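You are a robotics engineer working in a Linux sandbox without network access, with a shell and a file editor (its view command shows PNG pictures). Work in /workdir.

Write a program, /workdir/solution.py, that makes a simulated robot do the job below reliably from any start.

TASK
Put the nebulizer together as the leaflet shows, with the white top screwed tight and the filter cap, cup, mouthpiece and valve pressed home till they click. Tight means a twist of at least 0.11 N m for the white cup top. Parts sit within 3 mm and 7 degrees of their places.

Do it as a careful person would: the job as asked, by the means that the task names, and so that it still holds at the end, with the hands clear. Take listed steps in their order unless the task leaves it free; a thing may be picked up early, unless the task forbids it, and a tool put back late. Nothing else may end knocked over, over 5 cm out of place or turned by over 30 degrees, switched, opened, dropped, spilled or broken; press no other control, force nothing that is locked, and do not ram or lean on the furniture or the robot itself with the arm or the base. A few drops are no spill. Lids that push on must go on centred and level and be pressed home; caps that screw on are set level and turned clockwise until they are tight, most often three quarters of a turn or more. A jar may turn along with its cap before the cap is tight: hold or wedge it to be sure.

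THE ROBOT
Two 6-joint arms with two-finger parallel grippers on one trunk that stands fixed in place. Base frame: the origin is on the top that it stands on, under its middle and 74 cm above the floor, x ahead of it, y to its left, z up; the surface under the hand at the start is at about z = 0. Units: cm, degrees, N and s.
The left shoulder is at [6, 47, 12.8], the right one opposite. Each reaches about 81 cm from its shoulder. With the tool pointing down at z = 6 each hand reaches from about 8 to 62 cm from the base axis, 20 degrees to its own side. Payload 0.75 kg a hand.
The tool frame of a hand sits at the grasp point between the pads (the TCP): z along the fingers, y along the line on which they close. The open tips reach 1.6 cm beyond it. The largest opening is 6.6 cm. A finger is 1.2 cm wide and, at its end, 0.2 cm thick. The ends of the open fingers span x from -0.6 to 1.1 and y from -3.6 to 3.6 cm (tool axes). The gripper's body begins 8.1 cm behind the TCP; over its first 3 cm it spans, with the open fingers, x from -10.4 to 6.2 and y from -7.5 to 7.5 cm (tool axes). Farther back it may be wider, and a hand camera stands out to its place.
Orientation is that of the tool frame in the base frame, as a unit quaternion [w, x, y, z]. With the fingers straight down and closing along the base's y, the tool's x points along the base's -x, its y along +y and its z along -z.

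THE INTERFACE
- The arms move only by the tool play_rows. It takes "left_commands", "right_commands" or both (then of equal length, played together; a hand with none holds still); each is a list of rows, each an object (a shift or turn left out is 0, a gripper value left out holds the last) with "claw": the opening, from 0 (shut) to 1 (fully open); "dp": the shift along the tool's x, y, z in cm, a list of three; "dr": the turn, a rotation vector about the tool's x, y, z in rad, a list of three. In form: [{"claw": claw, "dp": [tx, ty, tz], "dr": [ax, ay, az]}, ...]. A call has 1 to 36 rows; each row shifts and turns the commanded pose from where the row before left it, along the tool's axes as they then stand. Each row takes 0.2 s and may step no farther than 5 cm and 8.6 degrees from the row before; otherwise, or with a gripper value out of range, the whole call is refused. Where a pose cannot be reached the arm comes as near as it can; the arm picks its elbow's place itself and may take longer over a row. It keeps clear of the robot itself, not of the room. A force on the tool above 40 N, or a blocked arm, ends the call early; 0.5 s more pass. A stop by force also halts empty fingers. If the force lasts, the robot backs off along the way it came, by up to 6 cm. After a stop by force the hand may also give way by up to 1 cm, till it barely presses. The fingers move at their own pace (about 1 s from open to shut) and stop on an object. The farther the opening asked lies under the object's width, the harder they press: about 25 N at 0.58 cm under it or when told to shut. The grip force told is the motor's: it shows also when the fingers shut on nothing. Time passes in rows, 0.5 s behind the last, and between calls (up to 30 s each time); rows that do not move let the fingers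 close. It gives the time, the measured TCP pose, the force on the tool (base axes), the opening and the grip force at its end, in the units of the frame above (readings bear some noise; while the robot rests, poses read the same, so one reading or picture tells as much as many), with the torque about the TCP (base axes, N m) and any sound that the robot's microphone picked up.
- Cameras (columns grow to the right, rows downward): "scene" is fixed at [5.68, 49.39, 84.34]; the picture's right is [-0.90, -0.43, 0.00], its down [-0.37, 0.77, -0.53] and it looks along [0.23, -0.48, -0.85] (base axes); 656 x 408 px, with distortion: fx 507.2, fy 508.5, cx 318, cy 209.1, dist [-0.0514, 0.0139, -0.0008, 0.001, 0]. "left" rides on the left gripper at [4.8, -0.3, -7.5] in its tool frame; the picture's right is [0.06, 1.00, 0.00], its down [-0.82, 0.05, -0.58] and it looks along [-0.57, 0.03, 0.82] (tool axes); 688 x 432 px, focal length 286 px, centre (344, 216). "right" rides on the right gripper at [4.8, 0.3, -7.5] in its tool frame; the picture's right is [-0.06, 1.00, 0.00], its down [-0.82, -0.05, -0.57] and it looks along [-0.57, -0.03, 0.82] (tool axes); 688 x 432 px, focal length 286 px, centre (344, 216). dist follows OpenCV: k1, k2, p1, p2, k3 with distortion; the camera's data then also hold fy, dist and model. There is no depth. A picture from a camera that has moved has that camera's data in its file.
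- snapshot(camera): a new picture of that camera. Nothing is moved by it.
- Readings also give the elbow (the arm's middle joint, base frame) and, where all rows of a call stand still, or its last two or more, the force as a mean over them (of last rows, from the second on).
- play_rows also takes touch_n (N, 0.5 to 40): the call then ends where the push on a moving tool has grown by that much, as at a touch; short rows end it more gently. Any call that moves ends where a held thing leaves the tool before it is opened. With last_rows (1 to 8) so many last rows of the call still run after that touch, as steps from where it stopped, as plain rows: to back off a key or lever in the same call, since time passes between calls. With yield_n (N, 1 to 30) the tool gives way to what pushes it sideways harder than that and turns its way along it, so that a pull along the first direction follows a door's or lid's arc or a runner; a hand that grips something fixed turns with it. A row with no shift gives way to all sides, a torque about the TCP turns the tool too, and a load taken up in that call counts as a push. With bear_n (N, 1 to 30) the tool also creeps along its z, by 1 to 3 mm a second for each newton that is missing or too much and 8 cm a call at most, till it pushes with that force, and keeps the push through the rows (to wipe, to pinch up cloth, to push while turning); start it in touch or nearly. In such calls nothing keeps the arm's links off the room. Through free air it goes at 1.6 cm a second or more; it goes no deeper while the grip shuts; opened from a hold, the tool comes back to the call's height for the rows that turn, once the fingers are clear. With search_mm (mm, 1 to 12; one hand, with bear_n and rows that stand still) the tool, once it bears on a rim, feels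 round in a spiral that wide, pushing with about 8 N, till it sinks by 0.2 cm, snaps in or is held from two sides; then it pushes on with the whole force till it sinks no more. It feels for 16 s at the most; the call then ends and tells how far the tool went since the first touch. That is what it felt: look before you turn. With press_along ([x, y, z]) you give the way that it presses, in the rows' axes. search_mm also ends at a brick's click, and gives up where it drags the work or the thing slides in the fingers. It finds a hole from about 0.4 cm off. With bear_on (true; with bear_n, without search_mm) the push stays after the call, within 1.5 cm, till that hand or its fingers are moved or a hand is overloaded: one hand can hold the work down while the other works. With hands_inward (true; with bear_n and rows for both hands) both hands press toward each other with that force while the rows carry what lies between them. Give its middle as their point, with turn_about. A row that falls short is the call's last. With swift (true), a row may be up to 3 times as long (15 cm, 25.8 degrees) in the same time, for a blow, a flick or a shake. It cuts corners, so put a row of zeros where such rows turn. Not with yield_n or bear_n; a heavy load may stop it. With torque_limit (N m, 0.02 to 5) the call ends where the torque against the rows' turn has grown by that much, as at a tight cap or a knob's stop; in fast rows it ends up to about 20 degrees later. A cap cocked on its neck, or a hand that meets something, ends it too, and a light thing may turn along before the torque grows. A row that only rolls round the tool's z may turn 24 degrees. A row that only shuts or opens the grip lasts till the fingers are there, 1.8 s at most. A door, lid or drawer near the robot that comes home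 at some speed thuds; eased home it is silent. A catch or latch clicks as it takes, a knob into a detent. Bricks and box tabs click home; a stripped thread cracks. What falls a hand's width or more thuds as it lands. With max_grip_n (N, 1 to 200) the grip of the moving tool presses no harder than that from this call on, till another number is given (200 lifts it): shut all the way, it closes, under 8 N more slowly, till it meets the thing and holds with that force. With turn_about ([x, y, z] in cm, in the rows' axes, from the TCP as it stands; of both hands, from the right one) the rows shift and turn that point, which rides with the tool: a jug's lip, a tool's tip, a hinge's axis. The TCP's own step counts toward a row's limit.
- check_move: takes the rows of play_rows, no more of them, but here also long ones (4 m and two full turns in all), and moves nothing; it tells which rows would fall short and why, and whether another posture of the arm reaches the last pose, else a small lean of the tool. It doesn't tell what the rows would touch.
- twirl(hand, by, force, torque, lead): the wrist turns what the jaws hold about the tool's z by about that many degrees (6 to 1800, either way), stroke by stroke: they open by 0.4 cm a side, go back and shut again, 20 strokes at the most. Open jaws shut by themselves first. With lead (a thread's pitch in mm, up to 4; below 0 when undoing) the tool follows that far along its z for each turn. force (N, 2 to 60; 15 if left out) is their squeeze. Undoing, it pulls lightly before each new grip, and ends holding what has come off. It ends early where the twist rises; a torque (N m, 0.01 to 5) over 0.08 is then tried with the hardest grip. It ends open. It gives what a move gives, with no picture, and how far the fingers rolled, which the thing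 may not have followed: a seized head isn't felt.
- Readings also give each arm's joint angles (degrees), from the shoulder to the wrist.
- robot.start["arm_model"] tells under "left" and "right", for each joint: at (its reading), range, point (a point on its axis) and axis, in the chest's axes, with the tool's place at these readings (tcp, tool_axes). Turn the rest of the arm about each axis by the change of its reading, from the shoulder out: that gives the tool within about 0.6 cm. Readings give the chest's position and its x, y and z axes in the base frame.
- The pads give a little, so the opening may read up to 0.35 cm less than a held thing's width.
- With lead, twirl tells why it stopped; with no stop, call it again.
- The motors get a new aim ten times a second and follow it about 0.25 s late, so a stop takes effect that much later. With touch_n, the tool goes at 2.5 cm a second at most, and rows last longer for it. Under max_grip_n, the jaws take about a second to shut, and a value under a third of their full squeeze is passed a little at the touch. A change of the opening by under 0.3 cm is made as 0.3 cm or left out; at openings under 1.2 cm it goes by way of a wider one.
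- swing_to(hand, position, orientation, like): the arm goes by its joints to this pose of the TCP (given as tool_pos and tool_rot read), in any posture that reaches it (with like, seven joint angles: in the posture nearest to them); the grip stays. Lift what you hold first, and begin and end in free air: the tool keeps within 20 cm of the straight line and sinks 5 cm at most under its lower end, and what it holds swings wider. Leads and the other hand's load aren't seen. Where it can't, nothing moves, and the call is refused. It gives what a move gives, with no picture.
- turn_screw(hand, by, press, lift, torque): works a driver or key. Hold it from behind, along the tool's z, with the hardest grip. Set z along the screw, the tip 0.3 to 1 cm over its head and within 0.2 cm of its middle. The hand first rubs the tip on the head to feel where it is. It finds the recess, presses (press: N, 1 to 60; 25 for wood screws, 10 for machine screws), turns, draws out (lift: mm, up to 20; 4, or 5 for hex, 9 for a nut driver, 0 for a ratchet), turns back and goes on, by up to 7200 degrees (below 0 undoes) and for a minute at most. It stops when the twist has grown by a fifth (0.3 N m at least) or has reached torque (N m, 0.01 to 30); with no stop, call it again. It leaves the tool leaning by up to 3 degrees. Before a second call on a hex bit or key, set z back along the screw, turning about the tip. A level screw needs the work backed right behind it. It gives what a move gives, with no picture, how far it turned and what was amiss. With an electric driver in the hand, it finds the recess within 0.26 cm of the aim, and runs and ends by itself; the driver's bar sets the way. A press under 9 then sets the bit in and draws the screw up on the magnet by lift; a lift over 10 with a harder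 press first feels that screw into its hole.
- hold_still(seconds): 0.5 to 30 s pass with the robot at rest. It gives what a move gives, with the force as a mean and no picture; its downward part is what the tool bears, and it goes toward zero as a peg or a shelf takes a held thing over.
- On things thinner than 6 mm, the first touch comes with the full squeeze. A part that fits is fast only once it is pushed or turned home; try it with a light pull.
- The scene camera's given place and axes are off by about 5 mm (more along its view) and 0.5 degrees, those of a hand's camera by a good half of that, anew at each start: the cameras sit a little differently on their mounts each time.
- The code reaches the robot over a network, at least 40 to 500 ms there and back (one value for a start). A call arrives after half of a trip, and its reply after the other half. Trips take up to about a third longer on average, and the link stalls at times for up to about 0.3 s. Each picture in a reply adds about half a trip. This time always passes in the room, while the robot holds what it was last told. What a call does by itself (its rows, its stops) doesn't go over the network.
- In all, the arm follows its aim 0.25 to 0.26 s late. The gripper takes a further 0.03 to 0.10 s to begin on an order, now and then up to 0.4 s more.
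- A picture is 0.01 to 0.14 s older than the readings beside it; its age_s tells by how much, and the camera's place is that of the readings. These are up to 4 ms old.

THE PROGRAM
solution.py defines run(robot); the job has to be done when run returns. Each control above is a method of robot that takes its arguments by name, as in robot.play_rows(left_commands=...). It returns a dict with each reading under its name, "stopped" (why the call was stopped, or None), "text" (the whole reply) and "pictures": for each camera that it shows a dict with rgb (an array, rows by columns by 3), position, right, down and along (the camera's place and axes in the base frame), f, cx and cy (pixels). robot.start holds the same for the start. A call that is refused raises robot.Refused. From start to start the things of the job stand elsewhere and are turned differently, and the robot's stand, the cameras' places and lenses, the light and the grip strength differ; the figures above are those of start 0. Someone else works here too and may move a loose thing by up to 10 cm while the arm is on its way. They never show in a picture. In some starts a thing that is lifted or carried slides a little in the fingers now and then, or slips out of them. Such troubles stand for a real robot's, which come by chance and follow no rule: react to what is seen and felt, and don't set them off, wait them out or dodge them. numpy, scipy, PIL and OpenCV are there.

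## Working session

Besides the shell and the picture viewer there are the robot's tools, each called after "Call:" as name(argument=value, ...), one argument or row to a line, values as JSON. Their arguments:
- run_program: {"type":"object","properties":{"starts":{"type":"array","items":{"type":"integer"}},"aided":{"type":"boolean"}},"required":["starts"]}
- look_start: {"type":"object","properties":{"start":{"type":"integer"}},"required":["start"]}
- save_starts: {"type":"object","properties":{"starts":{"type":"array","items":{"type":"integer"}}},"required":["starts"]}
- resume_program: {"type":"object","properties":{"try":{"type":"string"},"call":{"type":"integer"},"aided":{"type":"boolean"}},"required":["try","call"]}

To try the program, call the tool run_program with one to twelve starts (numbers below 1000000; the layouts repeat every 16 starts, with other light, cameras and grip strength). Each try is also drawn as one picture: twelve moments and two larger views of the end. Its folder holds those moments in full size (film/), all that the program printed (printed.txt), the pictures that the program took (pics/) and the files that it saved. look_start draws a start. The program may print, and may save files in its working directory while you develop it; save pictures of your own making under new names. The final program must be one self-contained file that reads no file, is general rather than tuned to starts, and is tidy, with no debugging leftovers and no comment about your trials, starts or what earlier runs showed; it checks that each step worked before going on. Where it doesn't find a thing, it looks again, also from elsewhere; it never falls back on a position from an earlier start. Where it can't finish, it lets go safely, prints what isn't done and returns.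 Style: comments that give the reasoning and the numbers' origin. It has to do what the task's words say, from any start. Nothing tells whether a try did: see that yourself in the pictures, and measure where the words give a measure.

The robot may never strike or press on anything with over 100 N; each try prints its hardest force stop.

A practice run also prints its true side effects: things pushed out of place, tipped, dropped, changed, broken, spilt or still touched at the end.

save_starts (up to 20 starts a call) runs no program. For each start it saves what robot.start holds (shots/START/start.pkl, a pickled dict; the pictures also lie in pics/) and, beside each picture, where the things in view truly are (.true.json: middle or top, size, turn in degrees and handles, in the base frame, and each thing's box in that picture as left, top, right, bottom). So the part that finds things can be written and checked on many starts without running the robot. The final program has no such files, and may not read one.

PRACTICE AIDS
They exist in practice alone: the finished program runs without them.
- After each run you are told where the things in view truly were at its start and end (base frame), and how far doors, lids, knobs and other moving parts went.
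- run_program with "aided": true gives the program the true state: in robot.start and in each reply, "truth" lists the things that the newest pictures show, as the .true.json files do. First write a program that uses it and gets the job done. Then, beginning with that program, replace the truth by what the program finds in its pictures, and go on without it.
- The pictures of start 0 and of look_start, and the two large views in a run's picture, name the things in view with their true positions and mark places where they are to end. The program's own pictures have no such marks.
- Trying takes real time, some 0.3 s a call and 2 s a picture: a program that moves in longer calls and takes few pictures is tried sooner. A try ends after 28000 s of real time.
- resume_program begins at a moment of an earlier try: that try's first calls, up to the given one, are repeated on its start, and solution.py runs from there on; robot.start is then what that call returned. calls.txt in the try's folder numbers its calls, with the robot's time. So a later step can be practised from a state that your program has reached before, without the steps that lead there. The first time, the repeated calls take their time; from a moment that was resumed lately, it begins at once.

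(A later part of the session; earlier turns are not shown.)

View /tmp/a.png

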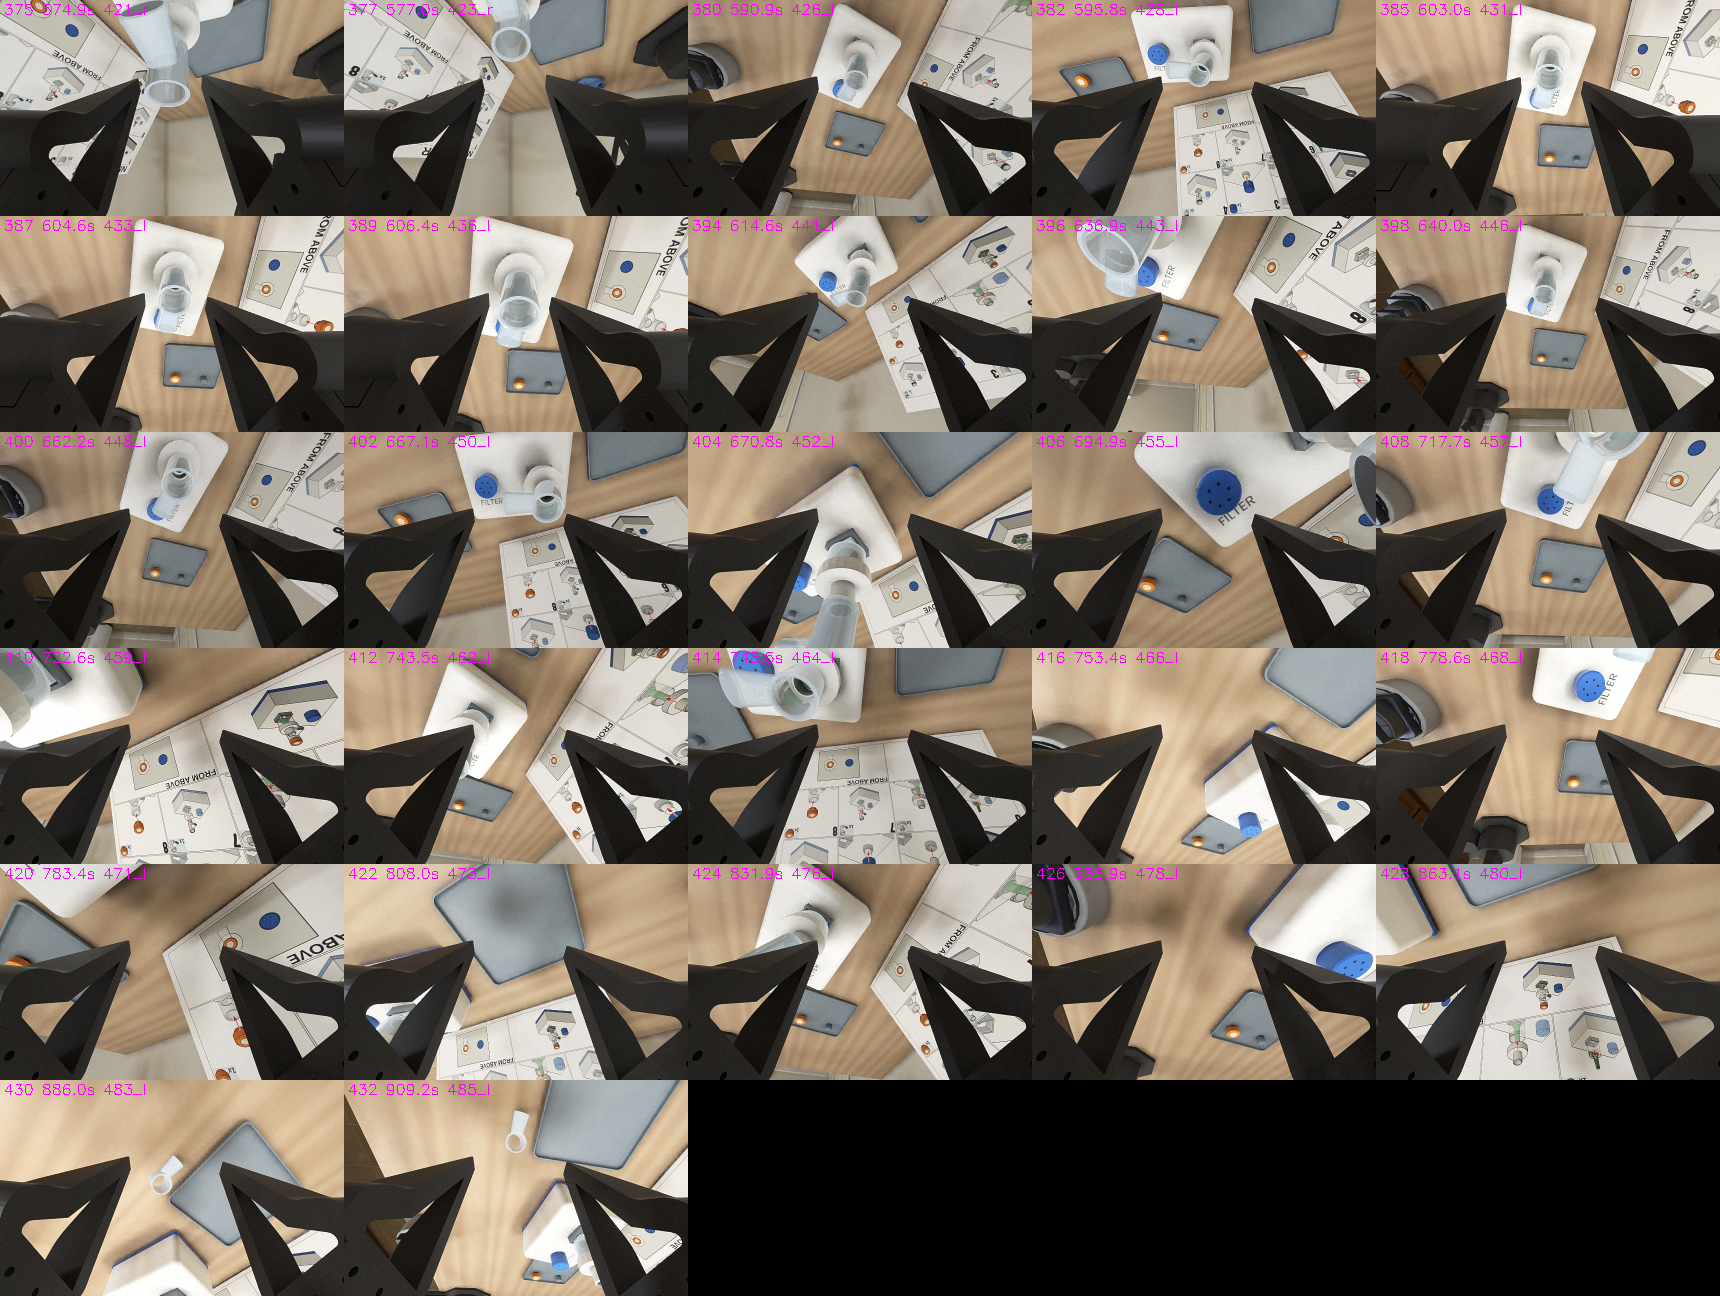

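```bash
cd /workdir && ls && ls runs | tail -30 && wc -l src/*.py && cat src/80_job.py
```

```text
dev
pics
runs
shots
solution.py
src
start0
024_start58
024_start60
024_start63
025_start65
025_start66
025_start69
025_start73
025_start75
025_start77
025_start78
025_start79
026_start84
026_start95
027_start208
027_start209
027_start210
027_start211
027_start212
027_start213
027_start214
027_start215
027_start216
027_start217
027_start218
027_start219
028_start209
028_start210
028_start219
029_start219
030_start219
   96 src/10_geometry.py
  174 src/20_shape.py
  219 src/30_models.py
   37 src/35_parts.py
  191 src/40_vision.py
  284 src/50_arm.py
  188 src/60_world.py
  162 src/70_plan.py
  626 src/80_job.py
 1977 total
# --------------------------------------------------------------------------
# The job.
# --------------------------------------------------------------------------

JOSTLED = (0.15, 0.15, 0, 0, 0, 1)   # how far the work may shift a light thing on the table


def standing_guise(name, lean):
    """The mouthpiece's spout is sought only once its tube is found."""
    shape = mouthpiece_shape() if name == "mouthpiece" else PARTS[name].shape
    return Guise(shape, [np.eye(4)], 0.15, 1.5, (0.3, 0.3, 0.25, lean, lean, 6))


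def fallen_guise(name):
    shape, stances = fallen_shape(name), []
    for tilt, roll in FALLS[name]:
        pose = turn("x", tilt) @ turn("z", roll) @ shift(0, 0, -PARTS[name].height / 2)
        yaws = range(0, 360 if tilt < 180 else PARTS[name].period or 1, 15)
        stances += [turn("z", yaw) @ Body(shape, pose).resting(0) for yaw in yaws]
    return Guise(shape, stances, 0.3, 2.5, (0.3, 0.3, 0.3, 7, 7, 7))


class Bench:
    """Gets the hands about, and keeps track of where everything is."""

    def __init__(self, robot):
        self.arms = [Arm(robot, "left"), Arm(robot, "right")]
        self.world = World(robot, self.arms, [*FURNITURE, *PARTS])
        self.things = self.world.things
        self.furniture = dict(FURNITURE)   # the compressor's shape grows with each part
        self.parked = set()
        self.missed = {}      # things that a picture did not show, and where they should be
        self.unseen = set()   # parts that were let go, and that no picture has shown since
        self.sought = set()   # things that were looked for since the last part went home
        for arm in self.arms:
            self.world.find_mount(arm, robot.start["pictures"][arm.side])

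    def seat(self, name, above=0.0):
        return self.things["compressor"].pose @ shift(*PARTS[name].seat) @ shift(0, 0, above)

    # ---- Getting about ----

    def safe_height(self, arm):
        """For the TCP: the fingertips or the load pass 3 cm above all but the leaflet."""
        tops = [self.furniture["compressor"].hull(),
                *(self.things[name].hull() for name in PARTS if name in self.things)]
        hanging = arm.load.hull()[:, 2].max() if arm.load else 0
        return np.concatenate(tops)[:, 2].max() + 3 + max(hanging, 2)

    def park(self, arm):
        """Draws the hand back to before its shoulder."""
        if arm not in self.parked:
            arm.travel(hand_at(arm.shoulder + (20, 0, 9), 0, 0), self.safe_height(arm))
            self.parked.add(arm)

    def go(self, arm, pose):
        for other in self.arms:
            if other is not arm:
                self.park(other)
        self.parked.discard(arm)
        arm.travel(arm.raised(pose), self.safe_height(arm))

    # ---- Looking ----

    @staticmethod
    def enough(name):
        return PARTS[name].enough if name in PARTS else 0.58

    def look(self, arm):
        """Takes a picture and checks all that should be in it."""
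        view = self.world.view(arm)
        for name in [*FURNITURE, *PARTS]:
            if name in self.things and self.things[name] is not arm.fence:
                share = self.world.check(arm, view, name, self.enough(name) - 0.05)
                if share is not None:
                    view.shares[name] = share
                    self.missed.pop(name, None)
                    if share < 0.35:   # as much as chance edges give
                        self.miss(name)
                    elif self.sees(view, name):
                        self.unseen.discard(name)
        log('   look', arm.side, ' '.join(f'{k[:5]}={v:.2f}' for k, v in view.shares.items())); keep(self, arm, view)  #DEV
        return view

    def miss(self, name):
        self.missed[name] = self.things[name].pose[:3, 3]

    def sees(self, view, name):
        return view.shares.get(name, 0) >= self.enough(name) - 0.05

    def look_at(self, point, distance, slant=0, aside=0):
        arm, pose = best_viewpoint(self.world, point, distance, slant, aside)
        self.go(arm, pose)
        if arm.width < WIDEST - 0.5 and not arm.load:
            arm.jaws(WIDEST)
        return arm, self.look(arm)

    def look_round(self, name, distance, slant=0, asides=(-25, 25, 0)):
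        """Pictures of a known thing from several sides."""
        views = []
        for aside in asides:
            views.append(self.look_at(self.things[name].pose[:3, 3], distance, slant, aside)[1])
            if name in self.missed:
                break
        return views

    def search(self, arm, view, name, middle, half, dropped=False):
        """Looks for a thing in one picture. A part that was dropped may lean or lie,
        and it may have landed on the compressor or even part way on its seat."""
        if name in FURNITURE:
            yaws = {"compressor": range(0, 360, 10),
                    "leaflet": range(-126, -53, 6)}.get(name, range(0, 90, 10))
            standing = Guise(self.furniture[name], [turn("z", yaw) for yaw in yaws], 0.8, 4,
                             (0.8, 0.8, 0.03, 0.05, 0.05, 6))
            haunts = [(standing, (*middle[:2], 0), half)]
        else:
            standing, low = standing_guise(name, 5 if dropped else 0.05), (*middle[:2], 0.25)
            haunts = [(standing, low, half)]   # 0.25 will do for a tray and for the table
            if dropped:
                part, fallen = PARTS[name], fallen_guise(name)
                deck = carry(self.things["compressor"].pose, DECK * UP)
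                haunts += [(fallen, low, half), (standing, deck, 8), (fallen, deck, 8)]
                haunts += [(standing, self.seat(name, height)[:3, 3], 1)
                           for height in np.arange(0, part.proud + part.entry + 0.2, 0.45)]
        if not self.world.search(arm, view, name, haunts, self.enough(name)):
            return False
        self.missed.pop(name, None)
        if name == "mouthpiece" and self.things[name].shape is standing.shape:
            self.find_spout([view])
        return True

    def find(self, name, around):
        """Looks for a thing round a point, and then ever farther afield, till pictures
        from other sides bear a find out. Returns whether it is found."""
        log('-- find', name, around)  #DEV
        self.sought.add(name)
        self.things.pop(name, None)
        distance, half, asides = (22, 12, (-30, 30)) if name in PARTS else (32, 16, (25,))
        # These spots cover the part of the table that the hands can reach.
        spots = sorted(lattice((18, 32, 46), range(-45, 46, 15), [0]),
                       key=lambda spot: np.linalg.norm(spot - around))
        for point, aside in [(around, 0), (around, -45), *product(spots, [0])]:
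            self.missed[name] = around
            with suppress(OutOfReach):
                arm, view = self.look_at(point, distance, aside=aside)
                if self.search(arm, view, name, point, half, dropped=True):
                    views = self.look_round(name, distance - 2, asides=asides)
                    if all(self.sees(view, name) for view in views):
                        report(self, name)  #DEV
                        return True
            self.things.pop(name, None)
        self.missed[name] = around
        return False

    def survey(self):
        """Finds the trays, one before each arm, what is on them, the compressor between
        them and the leaflet behind it. Each search begins halfway out in the hands' reach.
        A part that is not seen now is sought later."""
        self.survey_tray("right tray", -24, list(PARTS)[3:])
        if not self.find("compressor", np.array([31.0, 0, 3])):
            raise Trouble("the compressor was not found")
        self.find("leaflet", self.things["compressor"].pose[:3, 3] + (12, 0, 0))
        for arm in self.arms:
            arm.fence = self.things.get("leaflet")
        self.survey_tray("left tray", 24, list(PARTS)[:3])

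    def survey_tray(self, tray, y, names):
        middle = np.array([30.0, y, 0])
        if self.find(tray, middle):
            middle = self.things[tray].pose[:3, 3]
        for aside in (0, -40, 40):
            if not set(names) <= set(self.things):
                arm, view = self.look_at(middle, 24, aside=aside)
                for name in names:
                    if name not in self.things and not self.search(arm, view, name, middle, 8):
                        self.missed[name] = middle
        if {tray, "mouthpiece"} <= set(self.things) and "mouthpiece" in names:   # it is on a peg
            peg = (inverse(self.things[tray].pose) @ self.things["mouthpiece"].pose)[:3, 3]
            self.things[tray].shape = self.things[tray].shape.joined(peg_shape(), peg)

    def find_spout(self, views):
        """Turns the mouthpiece to where its spout stands out most from what lies beside it."""
        body, spout = self.things["mouthpiece"], spout_shape()
        body.shape = mouthpiece_shape()

        def contrast(pose):   # chance edges give 0.3
            steps = [view.contrasts(Body(spout, pose), (0.5, 0, -0.5), self.things.values())
                     for view in views]
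            return np.sum(np.abs(np.concatenate(steps)) - 0.3)
        body.pose = max((body.pose @ turn("z", yaw) for yaw in range(0, 360, 2)), key=contrast)
        body.shape = PARTS["mouthpiece"].shape
        self.world.renew(self.world.slots["mouthpiece"][5:], [2])

    def find_foot(self, views):
        """Turns the cup to where the bevels of its square foot lie on thin bright lines."""
        cup, foot, yaws = self.things["cup"], foot_shape(), np.arange(0, 90, 0.5)
        scores = np.array([
            np.mean([view.contrasts(Body(foot, cup.pose @ turn("z", yaw)), (-0.5, 1, -0.5)).mean()
                     for view in views]) for yaw in yaws])
        peak = np.maximum(scores - scores.max() / 2, 0) @ np.exp(4j * np.radians(yaws))
        cup.pose = cup.pose @ turn("z", np.angle(peak, deg=True) / 4)
        self.world.renew(self.world.slots["cup"][5:], [0.1])

    def track(self, arm):
        """Looks round, and finds how the held part sits in the fingers."""
        view, load = self.look(arm), arm.load
        local = copy.copy(view)
        local.pose = inverse(arm.tool) @ view.pose
        others = [Body(body.shape, inverse(arm.tool) @ body.pose) for body in self.things.values()]

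        def fitted(slide, swing):
            seen = Body(load.shape, shift(*PINCH - slide * arm.tool[2, :3]) @ turn("y", swing)
                        @ shift(*-PINCH) @ load.settled)
            lever = lever_of(seen.pose[:3, 3] - PINCH)
            doubt = lever @ spread(0.06, 0.03, 0.08, 0.7, 1.5, 0.7) @ lever.T
            if load.name == "mouthpiece":   # its spout shows how far it has rolled on the pads
                doubt[3:, 3:] += 2.5 ** 2 * np.outer(seen.pose[:3, 2], seen.pose[:3, 2])
            local.fit(seen, doubt, others)
            return local.agreement(seen, others, 1.0)[0], seen.pose
        share, pose = fitted(0, 0)
        # It may have slid down between the pads, or have swung about them. The bolder the
        # guess, the better it must fit. Too little of a thin part shows to tell a small swing.
        slides = np.arange(-0.6, 1.7, 0.2)
        for guesses, gain, thin in ((product([0], (-3, 3)), 0.05, ("filter", "baffle")),
                                    (product(slides, [0]), 0.1, ()),
                                    (product(slides, (-12, -8, -4, 4, 8, 12)), 0.15, ("filter",))):
            if share < 0.92 - gain and load.name not in thin:
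                other = max((fitted(*guess) for guess in guesses), key=lambda fit: fit[0])
                log('   wide track', gain, round(share, 2), round(other[0], 2), step_between(load.pose, other[1]))  #DEV
                if other[0] > max(share + gain, 0.7):
                    share, pose = other
                    load.settled = pose
        log('   track', round(share, 2), step_between(load.pose, pose), 'w', arm.width, arm.reply[arm.side + '_gripper_force'])  #DEV
        if share > 0.45:
            load.pose = pose
        keep(self, arm, view)  #DEV
        return view


class Job(Bench):
    """Puts the parts on the compressor."""

    def __init__(self, robot):
        super().__init__(robot)
        self.fitted = []
        self.twists = []     # the torques read while the top was turned
        self.tight = False

    def holder(self):
        return next((arm for arm in self.arms if arm.load), None)

    def watch(self, arm, name):
        """Looks, and breaks off if a thing that the hand is about to work among is gone."""
        view = self.look(arm)
        if {name, "compressor", *(set(PARTS) - self.sought)} & set(self.missed):
            raise Trouble("something has been moved")
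        return view

    def pick(self, arm, name, grasp, yaw=0.0):
        """Takes a part; `grasp` is the tool's pose in the part's frame."""
        part, body = PARTS[name], self.things[name]

        def above(height):
            return shift(0, 0, height) @ body.pose @ grasp
        # The last picture from above the part comes with the fingertips still clear of it.
        tips = carry(above(0), PINCH)[2]
        head = body.hull()[:, 2].max() - tips
        self.go(arm, above(max(head + 3, 7.5 - tips)))
        arm.jaws(opening(name))
        for height in (head + 1.3, 0.6, 0, None):
            if not self.sees(self.watch(arm, name), name):
                self.miss(name)
                raise Trouble(f"the {name} is not as it was seen")
            if height is not None:
                arm.move(above(height), pace=0.8)
                log('   miss', step_between(above(height), arm.tool))  #DEV
        report(self, name)  #DEV
        arm.jaws(0, max_grip_n=part.grip)
        log('   shut', arm.width, arm.reply[arm.side + '_gripper_force'])  #DEV
        if not 0.55 * part.width < arm.width < part.width + 0.4:
            self.miss(name)
            raise Trouble(f"the fingers did not get hold of the {name}")
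        del self.things[name]
        pose = inverse(arm.tool) @ body.pose
        pose[1, 3] -= carry(pose, carry(grasp, PINCH) * UP)[1]   # the fingers centre it
        shape = squeezed_filter_shape(arm.width, pose[1, :3]) if name == "filter" else body.shape
        arm.load = Load(name, shape, pose, body.pose, yaw)
        arm.move(shift(0, 0, 3) @ arm.tool, pace=0.6, free=False)
< truncated lines 338-379 >
....pose[2, 3] < DECK + 0.5:   # it stands on a level floor
            rim = shift(0, 0, PARTS[name].height)   # of which the pictures tell most
            self.world.loosen(name, tilt_of(body.pose) * np.array([0.04, 0.04, 0.04, 0, 0, 0]))
            body.pose = upright(body.pose @ rim) @ inverse(rim)
            self.world.renew(self.world.slots[name][3:5], [0.3, 0.3])
        if name == "cup":   # its foot shows only from low down
            self.find_foot(self.look_round(name, 18, slant=42))
        if name == "mouthpiece":
            self.find_spout(self.look_round(name, 21, asides=(-35, 35)))
        if name in self.missed:
            raise Trouble(f"the {name} has been moved")
        report(self, name)  #DEV
        seat = self.seat(name, PARTS[name].proud)
        _, arm, grasp, place = best_grasp(self.world, name, body.pose, [seat])
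        if arm is None and name == "mouthpiece":
            halfway = [pose for pose in (seat @ turn("z", yaw) for yaw in range(45, 360, 45))
                       if best_grasp(self.world, name, pose, [seat])[0] < 3]
            _, arm, grasp, place = best_grasp(self.world, name, body.pose, halfway)
        if arm is None:
            raise Trouble(f"no hand can bring the {name} to its place")
        log('   plan', round(_, 2), arm.side, round(180 - tilt_of(grasp)))  #DEV
        self.pick(arm, name, grasp, heading((inverse(seat) @ place)[:, 0]))

    def place(self, arm):
        """Sets the held part on its seat, pushes it home if it clicks, and lets go.
        Returns False if it is only set there to be taken again."""
        load, name, part = arm.load, arm.load.name, PARTS[arm.load.name]

        def above(height):
            return self.seat(name, part.proud + height) @ turn("z", load.yaw) @ inverse(load.pose)

        def too_high(height):
            return step_between(above(height), arm.tool)[2]
        # From either side the part does not hide its seat.
        self.go(arm, above(part.entry + 2.5) @ shift(0, 4.5, 0))
        views = [self.track(arm)]
        if "compressor" not in self.missed:
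            arm.travel(arm.raised(above(part.entry + 2.5) @ shift(0, -4.5, 0)), 0)
            views.append(self.track(arm))
        if not any(self.sees(view, "compressor") for view in views):
            self.miss("compressor")
        for height in (1.8, 1.1, 0.65, 0.35):
            if "compressor" in self.missed:
                raise Trouble("the compressor has been moved")
            arm.move(above(part.entry + height), pace=0.8)
            self.track(arm)
            log('   miss', step_between(above(part.entry + height), arm.tool))  #DEV
        arm.line_up(above(part.entry + 0.35))
        log('   lined', step_between(above(part.entry + height), arm.tool))  #DEV
        final = not part.period or abs(wrapped(load.yaw, part.period)) < 1
        rest = 0 if final else 0.6   # a mouthpiece that is yet to be turned is set on loosely
        for height in np.linspace(part.entry, rest, int(part.entry / 0.7) + 2)[1:]:
            arm.move(above(height), pace=0.25, free=False)
            log('   in', round(height, 2), step_between(above(height), arm.tool), arm.reply[arm.side + '_force'])  #DEV
            if too_high(height) > 0.8:
                break
        if final and not arm.clicked:   # with little more than friction takes, to force nothing
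            arm.bear_down(12, too_high(0) + 2 * part.proud)
        else:
            arm.relax()
        self.world.loosen("compressor", JOSTLED)
        self.track(arm)
        log('   rest', step_between(above(0), arm.tool))  #DEV
        snug = 1.15 if name == "mouthpiece" else 0.5   # from this height on it may bind
        if too_high(0) > snug and not arm.clicked:
            load.refusals += 1
            if name == "cup":   # its square foot has 4 degrees of play: try to either side
                load.pose = load.pose @ turn("z", 5 * load.refusals * (-1) ** load.refusals)
                load.settled = load.pose
            raise Trouble(f"the {name} does not go in")
        if final and name in CLICKING and not arm.clicked:
            arm.bear_down(40, part.proud + 0.7)
            log('   pushed', step_between(above(0), arm.tool))  #DEV
        if final and name == "mouthpiece":   # the push may turn it, or the compressor under it
            for _ in range(3):
                self.world.loosen("compressor", JOSTLED)
                self.track(arm)
                log('   twist', step_between(above(0), arm.tool))  #DEV
                if abs(step_between(above(0), arm.tool)[5]) < 2:
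                    break
                arm.move(above(too_high(0) - 0.2), free=False)
                arm.relax()
        self.expect(name, arm.tool @ load.pose, 0 if arm.clicked else part.proud + rest)
        self.release(arm)
        report(self, name)  #DEV
        return final

    def expect(self, name, pose, height):
        """Has the next pictures look for the part on its seat, turned like `pose`."""
        seat = self.seat(name, height)
        body = Body(PARTS[name].shape, seat @ turn("z", heading((inverse(seat) @ pose)[:, 0])))
        self.world.loosen("compressor", JOSTLED)
        self.world.put(name, body, (0.08, 0.08, 0.2, 1.5, 1.5, 2), base="compressor")
        self.unseen.add(name)

    def press(self, name):
        """Presses a part from above with the fingertips: till it clicks, or if it has
        clicked already, just enough to set it level."""
        part, (width, depth) = PARTS[name], CLICKING[name]
        proud, force = (0, 25) if self.fast(name) else (part.proud, 45)
        head = self.seat(name, part.height)[:3, 3]
        arm, yaw, pitch = best_reach(self.world, head, width, [0], name)
        log('press', name, arm.side, pitch)  #DEV
        # Leaning fingertips touch a flat top with their lower corners.
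        touch = np.array([0.05 + 0.04 * min(pitch, 10) * (depth == 0), 0, 0.1 - depth])

        def above(height):
            rim = carry(self.things[name].pose, part.height * UP)
            rim[2] = self.seat(name, proud + part.height + height)[2, 3]
            return hand_at(rim, yaw, pitch) @ shift(*-touch)
        self.go(arm, above(depth + 2.8))
        self.watch(arm, name)
        arm.jaws(width, max_grip_n=200)
        for height in (1.7, 1.0, 0.45):
            arm.move(above(depth + height), pace=0.6)
            self.look(arm)
            log('   miss', step_between(above(depth + height), arm.tool))  #DEV
        arm.line_up(above(depth + 0.45))
        arm.move(above(0), pace=0.3)
        log('   on', step_between(above(0), arm.tool))  #DEV
        arm.bear_down(force, proud + 0.35 + max(step_between(above(0), arm.tool)[2], 0))
        self.expect(name, self.things[name].pose, 0 if self.fast(name) else proud)
        arm.rise(depth + 2.5)
        arm.jaws(WIDEST)
        self.look(arm)
        report(self, name)  #DEV
        if not self.fast(name):
            raise Trouble(f"the {name} did not click")

    def screw(self):
        """Turns the top clockwise, stroke by stroke, till it is tight.

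        The cup's square foot keeps the cup from turning along, and a push from above keeps
        the compressor from it. Torque readings scatter by 0.025 N m, so the top counts as
        tight once a mean of them passes the task's 0.11 N m by four standard errors."""
        swing = 54   # to either side; the thread has two turns of 3 mm, and up to one is idle
        arm, yaw, pitch = best_reach(self.world, self.seat("top", 0.8)[:3, 3], WIDEST,
                                     [-swing, 0, swing], "top")
        log('screw', arm.side, pitch)  #DEV

        def at(angle, height):
            return hand_at(self.seat("top", 0.8 + height)[:3, 3], yaw + angle, pitch)
        self.go(arm, at(swing, 5.5))
        arm.jaws(WIDEST)
        for height in (3, 0.6):
            self.watch(arm, "top")
            arm.move(at(swing, height), pace=0.8)
        for _ in range(14):   # over four turns
            self.watch(arm, "top")
            arm.move(at(swing, 0), pace=0.6)
            level = step_between(at(swing, 0), arm.tool)[2]
            log('   miss', step_between(at(swing, 0), arm.tool))  #DEV
            arm.jaws(0, max_grip_n=12)
            angle = swing
            while angle > -swing and not self.tight:
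                angle -= 12 if self.gain(1) < 0.06 and self.gain(3) < 0.04 else 2.5
                arm.move(at(angle, level + 0.3 * (angle - swing) / 360), free=False, push=6)
                self.twists.append(-arm.tool[:3, 2] @ arm.reply[arm.side + "_torque"])
                self.tight = any(self.gain(count) > 0.11 + 0.1 / count ** 0.5
                                 for count in (2, 4, 8))
                log('   turn', angle, '%.3f %.3f' % (self.twists[-1], self.gain(1)), step_between(at(angle, 0), arm.tool), arm.width, arm.reply[arm.side + '_gripper_force'])  #DEV
            arm.relax()
            arm.jaws(WIDEST)
            self.world.loosen("top", (0.05, 0.05, 0.15, 1, 1, 0))
            self.world.loosen("compressor", JOSTLED)
            self.look(arm)
            report(self, 'top')  #DEV
            if self.tight:
                break
            arm.follow([arm.joints_for(at(back, 0.6)) for back in np.arange(angle, swing + 1, 6)])
        arm.rise(4.5)
        self.look(arm)
        if not self.tight:
            raise Trouble("the top did not get tight")

    def gain(self, count):
        """By how much the last torques exceed those of the first two strokes, which are
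        little but the wrist's friction."""
        return np.mean(self.twists[-count:]) - np.median(self.twists[:18]) if self.twists else 0

    def sits(self, name, play=0.0):
        """Whether the part is within the task's 3 mm and 7 degrees of its seat,
        or no more than `play` above that."""
        off, period = inverse(self.seat(name)) @ self.things[name].pose, PARTS[name].period
        log('   off', name, off[:3, 3], round(tilt_of(off), 1), round(heading(off[:, 0]), 1))  #DEV
        off[2, 3] -= np.clip(off[2, 3], 0, play)
        return (name not in self.missed and np.linalg.norm(off[:3, 3]) < 0.3 and tilt_of(off) < 7
                and (not period or abs(wrapped(heading(off[:, 0]), period)) < 7))

    def fast(self, name):
        return self.tight if name == "top" else any(arm.clicked for arm in self.arms)

    def find_missed(self, name):
        """Finds what the work on this part needs, and what else may have got in its way."""
        for other in [*FURNITURE, *PARTS]:
            needed = other in (name, "compressor")
            if other in self.missed and (needed or not (other in self.sought or self.holder())):
                if not self.find(other, self.missed[other]) and needed:
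                    raise Hopeless(f"the {other} was not found")

    def fit(self, name):
        """One attempt to bring a part home from wherever it is."""
        part = PARTS[name]
        play = 1.5 * part.proud
        self.find_missed(name)
        if not (self.holder() or self.fast(name) or self.sits(name, play)):
            if tilt_of(self.things[name].pose) > 8:
                self.stand_up(name)
                return
            self.bring(name)
        arm = self.holder()
        if arm and arm.load.refusals == 5:   # it cannot lie in the fingers as it seems to
            self.set_down(arm, arm.load.source)
            return
        if arm and not self.place(arm):
            return
        if not self.fast(name):
            self.confirm(name, play)
            if name == "top":
                self.screw()
            if name in CLICKING:
                self.press(name)
        elif name == "valve":   # it and the mouthpiece can click while still a little cocked
            self.press(name)
        self.confirm(name)
        del self.things[name]
        self.furniture["compressor"] = self.furniture["compressor"].joined(part.shape, part.seat)
        self.things["compressor"].shape = self.furniture["compressor"]
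        self.fitted.append(name)
        self.sought -= set(self.things)
        for arm in self.arms:
            arm.clicked = False

    def confirm(self, name, play=0.0):
        """Makes sure that the part sits; heights show best in slanting pictures.
        A click or a rising twist vouches for a part that is hard to make out."""
        for aside in (-30, 30, 0, None):
            if self.sits(name, play) and (self.fast(name) or name not in self.unseen):
                return
            if aside is not None:
                self.world.loosen(name, (0.1, 0.1, 0.2, 1, 1, 2))
                self.look_at(self.things[name].pose[:3, 3], 19, slant=abs(aside) + 5, aside=aside)
                report(self, name)  #DEV
        if name in self.unseen:
            self.miss(name)
        raise Trouble(f"the {name} does not sit right")

    def recover(self, name):
        """After a mishap: eases off, frees the fingers, and notes a part that has fallen."""
        for arm in set(self.arms) - self.parked:
            with suppress(Trouble):
                arm.relax()
                if arm.load and arm.clicked:   # lifting it now would lift the compressor
                    self.expect(name, arm.tool @ arm.load.pose, 0)
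                    self.release(arm)
            if not arm.load:
                arm.jaws(min(arm.width + 0.6, WIDEST))
            if not (name in self.things or self.holder()):
                self.missed.setdefault(name, arm.tool[:3, 3] * (1, 1, 0))

    def assemble(self):
        self.survey()
        for name in self.things: report(self, name)  #DEV
        for name in PARTS:
            cause = Trouble(f"the {name} could not be stood up")
            for _ in range(14):   # enough to take a part anew twice, with five tries each time
                log('== fit', name, _)  #DEV
                try:
                    self.fit(name)
                except Trouble as trouble:
                    print(name, 'TROUBLE', trouble); log('TROUBLE', trouble)  #DEV
                    cause = trouble
                    self.recover(name)
                if name in self.fitted or isinstance(cause, Hopeless):
                    break
            if name not in self.fitted:
                raise cause

    def withdraw(self):
        """Puts back what a hand still holds, and draws both hands clear."""
        for arm in sorted(self.arms, key=lambda arm: arm in self.parked):
            if arm.load:
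                with suppress(Trouble):
                    self.set_down(arm, arm.load.source)
            with suppress(Trouble):
                self.park(arm)


def run(robot):
    job = Job(robot)
    try:
        job.assemble()
        print("The nebulizer is put together.")
    except Trouble as trouble:
        undone = ", ".join(name for name in PARTS if name not in job.fitted)
        print(f"Stopped, because {trouble}. Not fitted: {undone}.")
    job.withdraw()
```

```bash
cd /workdir && sed -n 280,345p src/80_job.py; cat src/35_parts.py src/20_shape.py
```

```text
        if not 0.55 * part.width < arm.width < part.width + 0.4:
            self.miss(name)
            raise Trouble(f"the fingers did not get hold of the {name}")
        del self.things[name]
        pose = inverse(arm.tool) @ body.pose
        pose[1, 3] -= carry(pose, carry(grasp, PINCH) * UP)[1]   # the fingers centre it
        shape = squeezed_filter_shape(arm.width, pose[1, :3]) if name == "filter" else body.shape
        arm.load = Load(name, shape, pose, body.pose, yaw)
        arm.move(shift(0, 0, 3) @ arm.tool, pace=0.6, free=False)
        for other in self.things:
            self.world.loosen(other, JOSTLED)
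        self.track(arm)
        arm.load.settled = arm.load.pose

    def release(self, arm):
        load, arm.load = arm.load, None
        head = carry(arm.tool, load.hull())[:, 2].max() - carry(arm.tool, PINCH)[2]
        arm.jaws(opening(load.name))
        self.look(arm)
        arm.rise(head + 1.5)
        self.look(arm)

    def set_down(self, arm, pose):
        """Puts the held part down somewhere else than on its seat."""
        load = arm.load

        def above(height):
            return shift(0, 0, height) @ pose @ inverse(load.pose)
        self.go(arm, above(4))
        self.track(arm)
        for height in (1.5, 0.5, 0):
            arm.move(above(height), pace=0.5, free=height > 0)
        self.missed[load.name] = pose[:3, 3]   # it may yet topple or roll
        self.release(arm)

    def stand_up(self, name):
        """Puts a fallen part on its foot, on a free spot of a tray."""
        spots = [spot for tray in ("left tray", "right tray") if tray in self.things
                 for spot in carry(self.things[tray].pose,
                                   lattice((-4, 0, 4), (-4, 0, 4), [TRAY_FLOOR]))]
        arm, grasp, pose = best_righting(self.world, name, spots)
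        log('stand up', name, arm.side, round(tilt_of(self.things[name].pose)), 180 - round(tilt_of(self.things[name].pose @ grasp)), 180 - round(tilt_of(pose @ grasp)), round(tilt_of(pose)), pose[:3, 3])  #DEV
        self.pick(arm, name, grasp)
        arm.load.source = pose
        self.set_down(arm, pose)

    def bring(self, name):
        """Takes the part so that it can go on its seat. If no hand can turn the mouthpiece
        far enough on the way, it is first set there turned, and then taken again."""
        body = self.things[name]
        if body.pose[2, 3] < DECK + 0.5:   # it stands on a level floor
            rim = shift(0, 0, PARTS[name].height)   # of which the pictures tell most
            self.world.loosen(name, tilt_of(body.pose) * np.array([0.04, 0.04, 0.04, 0, 0, 0]))
            body.pose = upright(body.pose @ rim) @ inverse(rim)
            self.world.renew(self.world.slots[name][3:5], [0.3, 0.3])
        if name == "cup":   # its foot shows only from low down
            self.find_foot(self.look_round(name, 18, slant=42))
        if name == "mouthpiece":
            self.find_spout(self.look_round(name, 21, asides=(-35, 35)))
        if name in self.missed:
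            raise Trouble(f"the {name} has been moved")
        report(self, name)  #DEV
        seat = self.seat(name, PARTS[name].proud)
        _, arm, grasp, place = best_grasp(self.world, name, body.pose, [seat])
        if arm is None and name == "mouthpiece":
            halfway = [pose for pose in (seat @ turn("z", yaw) for yaw in range(45, 360, 45))
# seat: the part's final place on the compressor.   proud: how far above it the part
# rests before it is pressed or screwed home.   entry: how far it sinks to come to rest.
# period: the turn after which it fits again (0: it is round).
# pinch, width, grip: the height and width at which it is held, and how hard (N).
# enough: the share of its edges that a picture must confirm.
Part = namedtuple("Part", "shape seat proud entry height period pinch width grip enough")

PARTS = {   # in the leaflet's order
    "filter": Part(filter_shape(), (-4.5, 0, 7.8), 0, 0.9, 2.0, 0, 1.3, 1.8, 6, 0.7),
    "cap": Part(cap_shape(), (-4.5, 0, 7.8), 0.1, 1.9, 2.45, 0, 0.9, 3.3, 25, 0.7),
    "cup": Part(cup_shape(), (3.5, 0, 7.8), 0.1, 1.2, 5.8, 90, 4.0, 4.2, 25, 0.55),
    "baffle": Part(baffle_shape(), (3.5, 0, 9.8), 0, 3.8, 5.0, 0, 3.9, 1.2, 20, 0.6),
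    "top": Part(top_shape(), (3.5, 0, 12.5), 0.6, 1.8, 3.4, 0, 0.6, 5.0, 20, 0.7),
    "mouthpiece": Part(mouthpiece_shape().joined(spout_shape()),
                       (3.5, 0, 13.95), 0.45, 1.5, 4.5, 360, 2.8, 2.85, 25, 0.6),
    "valve": Part(valve_shape(), (3.5, 0, 17.75), 0.4, 0.3, 1.85, 0, 0.9, 3.0, 25, 0.7),
}

# The parts that click: the opening at which the fingertips press on them, and how
# deep the tapered tips then stand in an open rim.
CLICKING = {"cap": (1.3, 0), "cup": (2.8, 0.7), "mouthpiece": (2.25, 0), "valve": (1.3, 0)}

# How a dropped part can come to lie: the tilt of its axis, and its turn about that axis.
FALLS = {
    "filter": [(90, 0)],
    "cap": [(90, 0), (180, 0)],
    "cup": [(77, 0), (90, 45), (180, 0)],
    "baffle": [(97, 0)],
    "top": [(90, 0), (125, 0)],
    "mouthpiece": [(90, 85), (90, -85), (35, 0), (155, 0), (180, 0)],
    "valve": [(55, 0), (90, 0), (180, 0)],
}

FURNITURE = {"compressor": compressor_shape(), "leaflet": leaflet_shape(),
             "left tray": tray_shape(), "right tray": tray_shape()}


# --------------------------------------------------------------------------
# Models of the things: the edges that they show and the solids that hide edges.
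# --------------------------------------------------------------------------

# How an edge looks: a channel of View, and whether that channel is higher (1)
# or lower (-1) inside the edge than outside it; 0 allows either.
BRIGHT, DARK, EITHER = (0, 1), (0, -1), (0, 0)
BLUE, ORANGE, GREEN, GRAY = (1, 1), (1, -1), (2, 1), (3, 1)
WHITE, PALE = (4, 1), (4, 0)
SOLID = -1   # the inner radius of a tube that has no bore


def loop(radius, core, spacing):
    """Points and outward normals round a rectangle of half sizes `core`,
    grown by `radius`: a circle if the core is 0, a rectangle if the radius is."""
    points, normals = [], []
    for quarter in range(4):
        out, along = turn("z", 90 * quarter)[:3, :2].T
        depth, length = core if quarter % 2 == 0 else core[::-1]
        count = int(2 * length / spacing)
        for share in (np.arange(count) + 0.5) / max(count, 1):
            points.append(out * (depth + radius) + along * length * (2 * share - 1))
            normals.append(out)
        count = int(np.ceil(1.5 * radius / spacing))
        for angle in (np.arange(count) + 0.5) / max(count, 1) * np.pi / 2:
            normal = out * np.cos(angle) + along * np.sin(angle)
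            points.append(out * depth + along * length + normal * radius)
            normals.append(normal)
    return np.array(points), np.array(normals)


class Shape:
    """A thing in its own frame: origin in the middle of its foot, z up."""

    def __init__(self):
        self.edges, self.tubes, self.boxes = [], [], []

    def joined(self, other, offset=(0, 0, 0)):
        """One shape of this and another, which stands at `offset`."""
        offset = np.array(offset, float)

        def moved(seen_from, eye):
            points, *rest = seen_from(eye - offset)
            return points + offset, *rest
        shape = Shape()
        shape.edges = self.edges + [(partial(moved, edge), look) for edge, look in other.edges]
        shape.tubes = self.tubes + [
            (low + offset[2], high + offset[2], inner, outer, at + offset[:2])
            for low, high, inner, outer, at in other.tubes]
        shape.boxes = self.boxes + [(low + offset, high + offset) for low, high in other.boxes]
        return shape

    def rim(self, z, radius, look, side="all", at=(0, 0), core=(0, 0), hole=False,
            spacing=0.16):
        """A level edge. It may count only where its wall faces the eye ("near")
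        or faces away ("far"). A "crease" is a near edge whose wall is seen
        broadly enough to be told from the wall's other edge."""
        points, normals = loop(radius, core, spacing)
        points = points + (*at, z)
        normals = -normals if hole else normals
        tangents = np.cross(UP, normals)
        low, high = {"all": (-2, 2), "near": (0, 2), "far": (-2, 0), "crease": (0.17, 2)}[side]

        def seen_from(eye):
            facing = np.sum(unit(eye - points) * normals, 1)
            return points, tangents, normals, (facing > low) & (facing <= high)
        self.edges.append((seen_from, look))

    def line(self, first, last, outward, look, spacing=0.16):
        first, last = np.array(first, float), np.array(last, float)
        count = int(np.ceil(np.linalg.norm(last - first) / spacing))
        points = first + np.outer((np.arange(count) + 0.5) / count, last - first)
        fixed = (points, np.tile(unit(last - first), (count, 1)),
                 np.tile(np.array(outward, float), (count, 1)), np.ones(count, bool))
        self.edges.append((lambda eye: fixed, look))

    def flanks(self, low, high, radius, look, at=(0, 0)):
        """The two outlines of an upright cylinder."""
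        count = int(np.ceil((high - low) / 0.25))
        heights = np.tile(low + (np.arange(count) + 0.5) / count * (high - low), 2)

        def seen_from(eye):
            offset = eye[:2] - at
            distance = np.hypot(*offset)
            spread = np.arccos(radius / max(distance, radius))
            angles = np.arctan2(offset[1], offset[0]) + np.repeat([spread, -spread], count)
            normals = np.c_[np.cos(angles), np.sin(angles), np.zeros(2 * count)]
            points = normals * radius + (*at, 0) + np.outer(heights, UP)
            broad = distance > radius + 0.1 * abs(eye[2] - high)
            return points, np.tile(UP, (2 * count, 1)), normals, np.full(2 * count, broad)
        self.edges.append((seen_from, look))

    def shoulder(self, z, core, rounding, look, spacing):
        """The outline of a rounded upper edge whose middle line lies at z."""
        middles, outward = loop(0, core, spacing)
        tangents = np.cross(UP, outward)

        def seen_from(eye):
            level, height = np.sum((eye - middles) * outward, 1), eye[2] - z
            angle = np.arctan2(height, level) - np.arccos(
                np.minimum(rounding / np.hypot(level, height), 1))
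            normals = outward * np.cos(angle)[:, None] + np.outer(np.sin(angle), UP)
            return middles + z * UP + rounding * normals, tangents, normals, angle > 0.05
        self.edges.append((seen_from, look))

    def stub(self, root, end, look, count):
        """The outline of a convex stub between two rings of points."""
        middle, tangents = end.mean(0), unit(np.roll(end, -1, 0) - np.roll(end, 1, 0))
        outward = unit(end - middle)
        walls = np.cross(np.roll(end, -1, 0) - end, end - root)
        walls *= np.sign(walls[0] @ outward[0])
        face = unit(np.cross(outward[0], tangents[0]))
        face *= np.sign(face @ (end[0] - root[0]))
        shares = np.tile((np.arange(count) + 0.5) / count, 2)[:, None]

        def seen_from(eye):
            facing = np.sum((eye - end) * walls, 1) > 0
            change = facing.astype(int) - np.roll(facing, 1)
            at = np.repeat([change.argmax(), change.argmin()], count)
            return (np.r_[end, root[at] + shares * (end - root)[at]],
                    np.r_[tangents, unit(end - root)[at]], np.r_[outward + face, outward[at]],
                    np.r_[facing != ((eye - middle) @ face > 0), change[at] != 0])
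        self.edges.append((seen_from, look))

    def prism(self, ring, low, high, look):
        """The outline of an upright prism, from whichever side it is seen."""
        for end in (low, high):
            self.stub(ring + (low + high) / 2 * UP, ring + end * UP, look,
                      int((high - low) / 0.32) + 1)

    def tube(self, low, high, inner, outer, at=(0, 0)):
        self.tubes.append((low, high, inner, outer, np.array(at, float)))

    def box(self, low, high):
        self.boxes.append((np.array(low, float), np.array(high, float)))

    def outline(self, eye):
        """Points, tangents, outward normals, whether each counts, and its look."""
        pieces = [(*piece, np.tile(look, (len(piece[0]), 1)))
                  for piece, look in ((seen_from(eye), look) for seen_from, look in self.edges)]
        return [np.concatenate(column) for column in zip(*pieces)]

    def hides(self, eye, points, grow):
        """Which points lie behind the solids, these being grown by `grow`."""
        rays = eye - points + 1e-9
        hidden = np.zeros(len(points), bool)
        for low, high in self.boxes:
            ends = np.stack([(low - grow - points) / rays, (high + grow - points) / rays])
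            hidden |= np.maximum(ends.min(0).max(1), 0) < np.minimum(ends.max(0).min(1), 1)
        for low, high, inner, outer, at in self.tubes:
            ends = (np.array([[low - grow], [high + grow]]) - points[:, 2]) / rays[:, 2]
            enter, leave = np.maximum(ends.min(0), 0), np.minimum(ends.max(0), 1)
            flat, way = points[:, :2] - at, rays[:, :2]
            closest = np.clip(-np.sum(flat * way, 1) / np.sum(way * way, 1), enter, leave)
            shares = np.stack([closest, enter, leave])[..., None]
            radii = np.linalg.norm(flat + way * shares, axis=2)
            hidden |= (enter < leave) & (radii[0] < outer + grow) & (radii.max(0) > inner - grow)
        return hidden

    def hull(self):
        """Points on the solids' edges."""
        rings = [loop(outer, (0, 0), 0.3)[0] + (*at, z)
                 for low, high, _, outer, at in self.tubes for z in (low, high)]
        return np.concatenate(rings + [lattice(*zip(low, high)) for low, high in self.boxes])

    def distance(self, points):
        """How far the nearest of the points is from the solids."""
        gaps = [np.maximum(low - points, points - high) for low, high in self.boxes]
        for low, high, inner, outer, at in self.tubes:
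            polar = np.c_[np.linalg.norm(points[:, :2] - at, axis=1), points[:, 2]]
            gaps.append(np.maximum((inner, low) - polar, polar - (outer, high)))
        return min((np.linalg.norm(np.maximum(gap, 0), axis=1).min() for gap in gaps), default=99.0)
```

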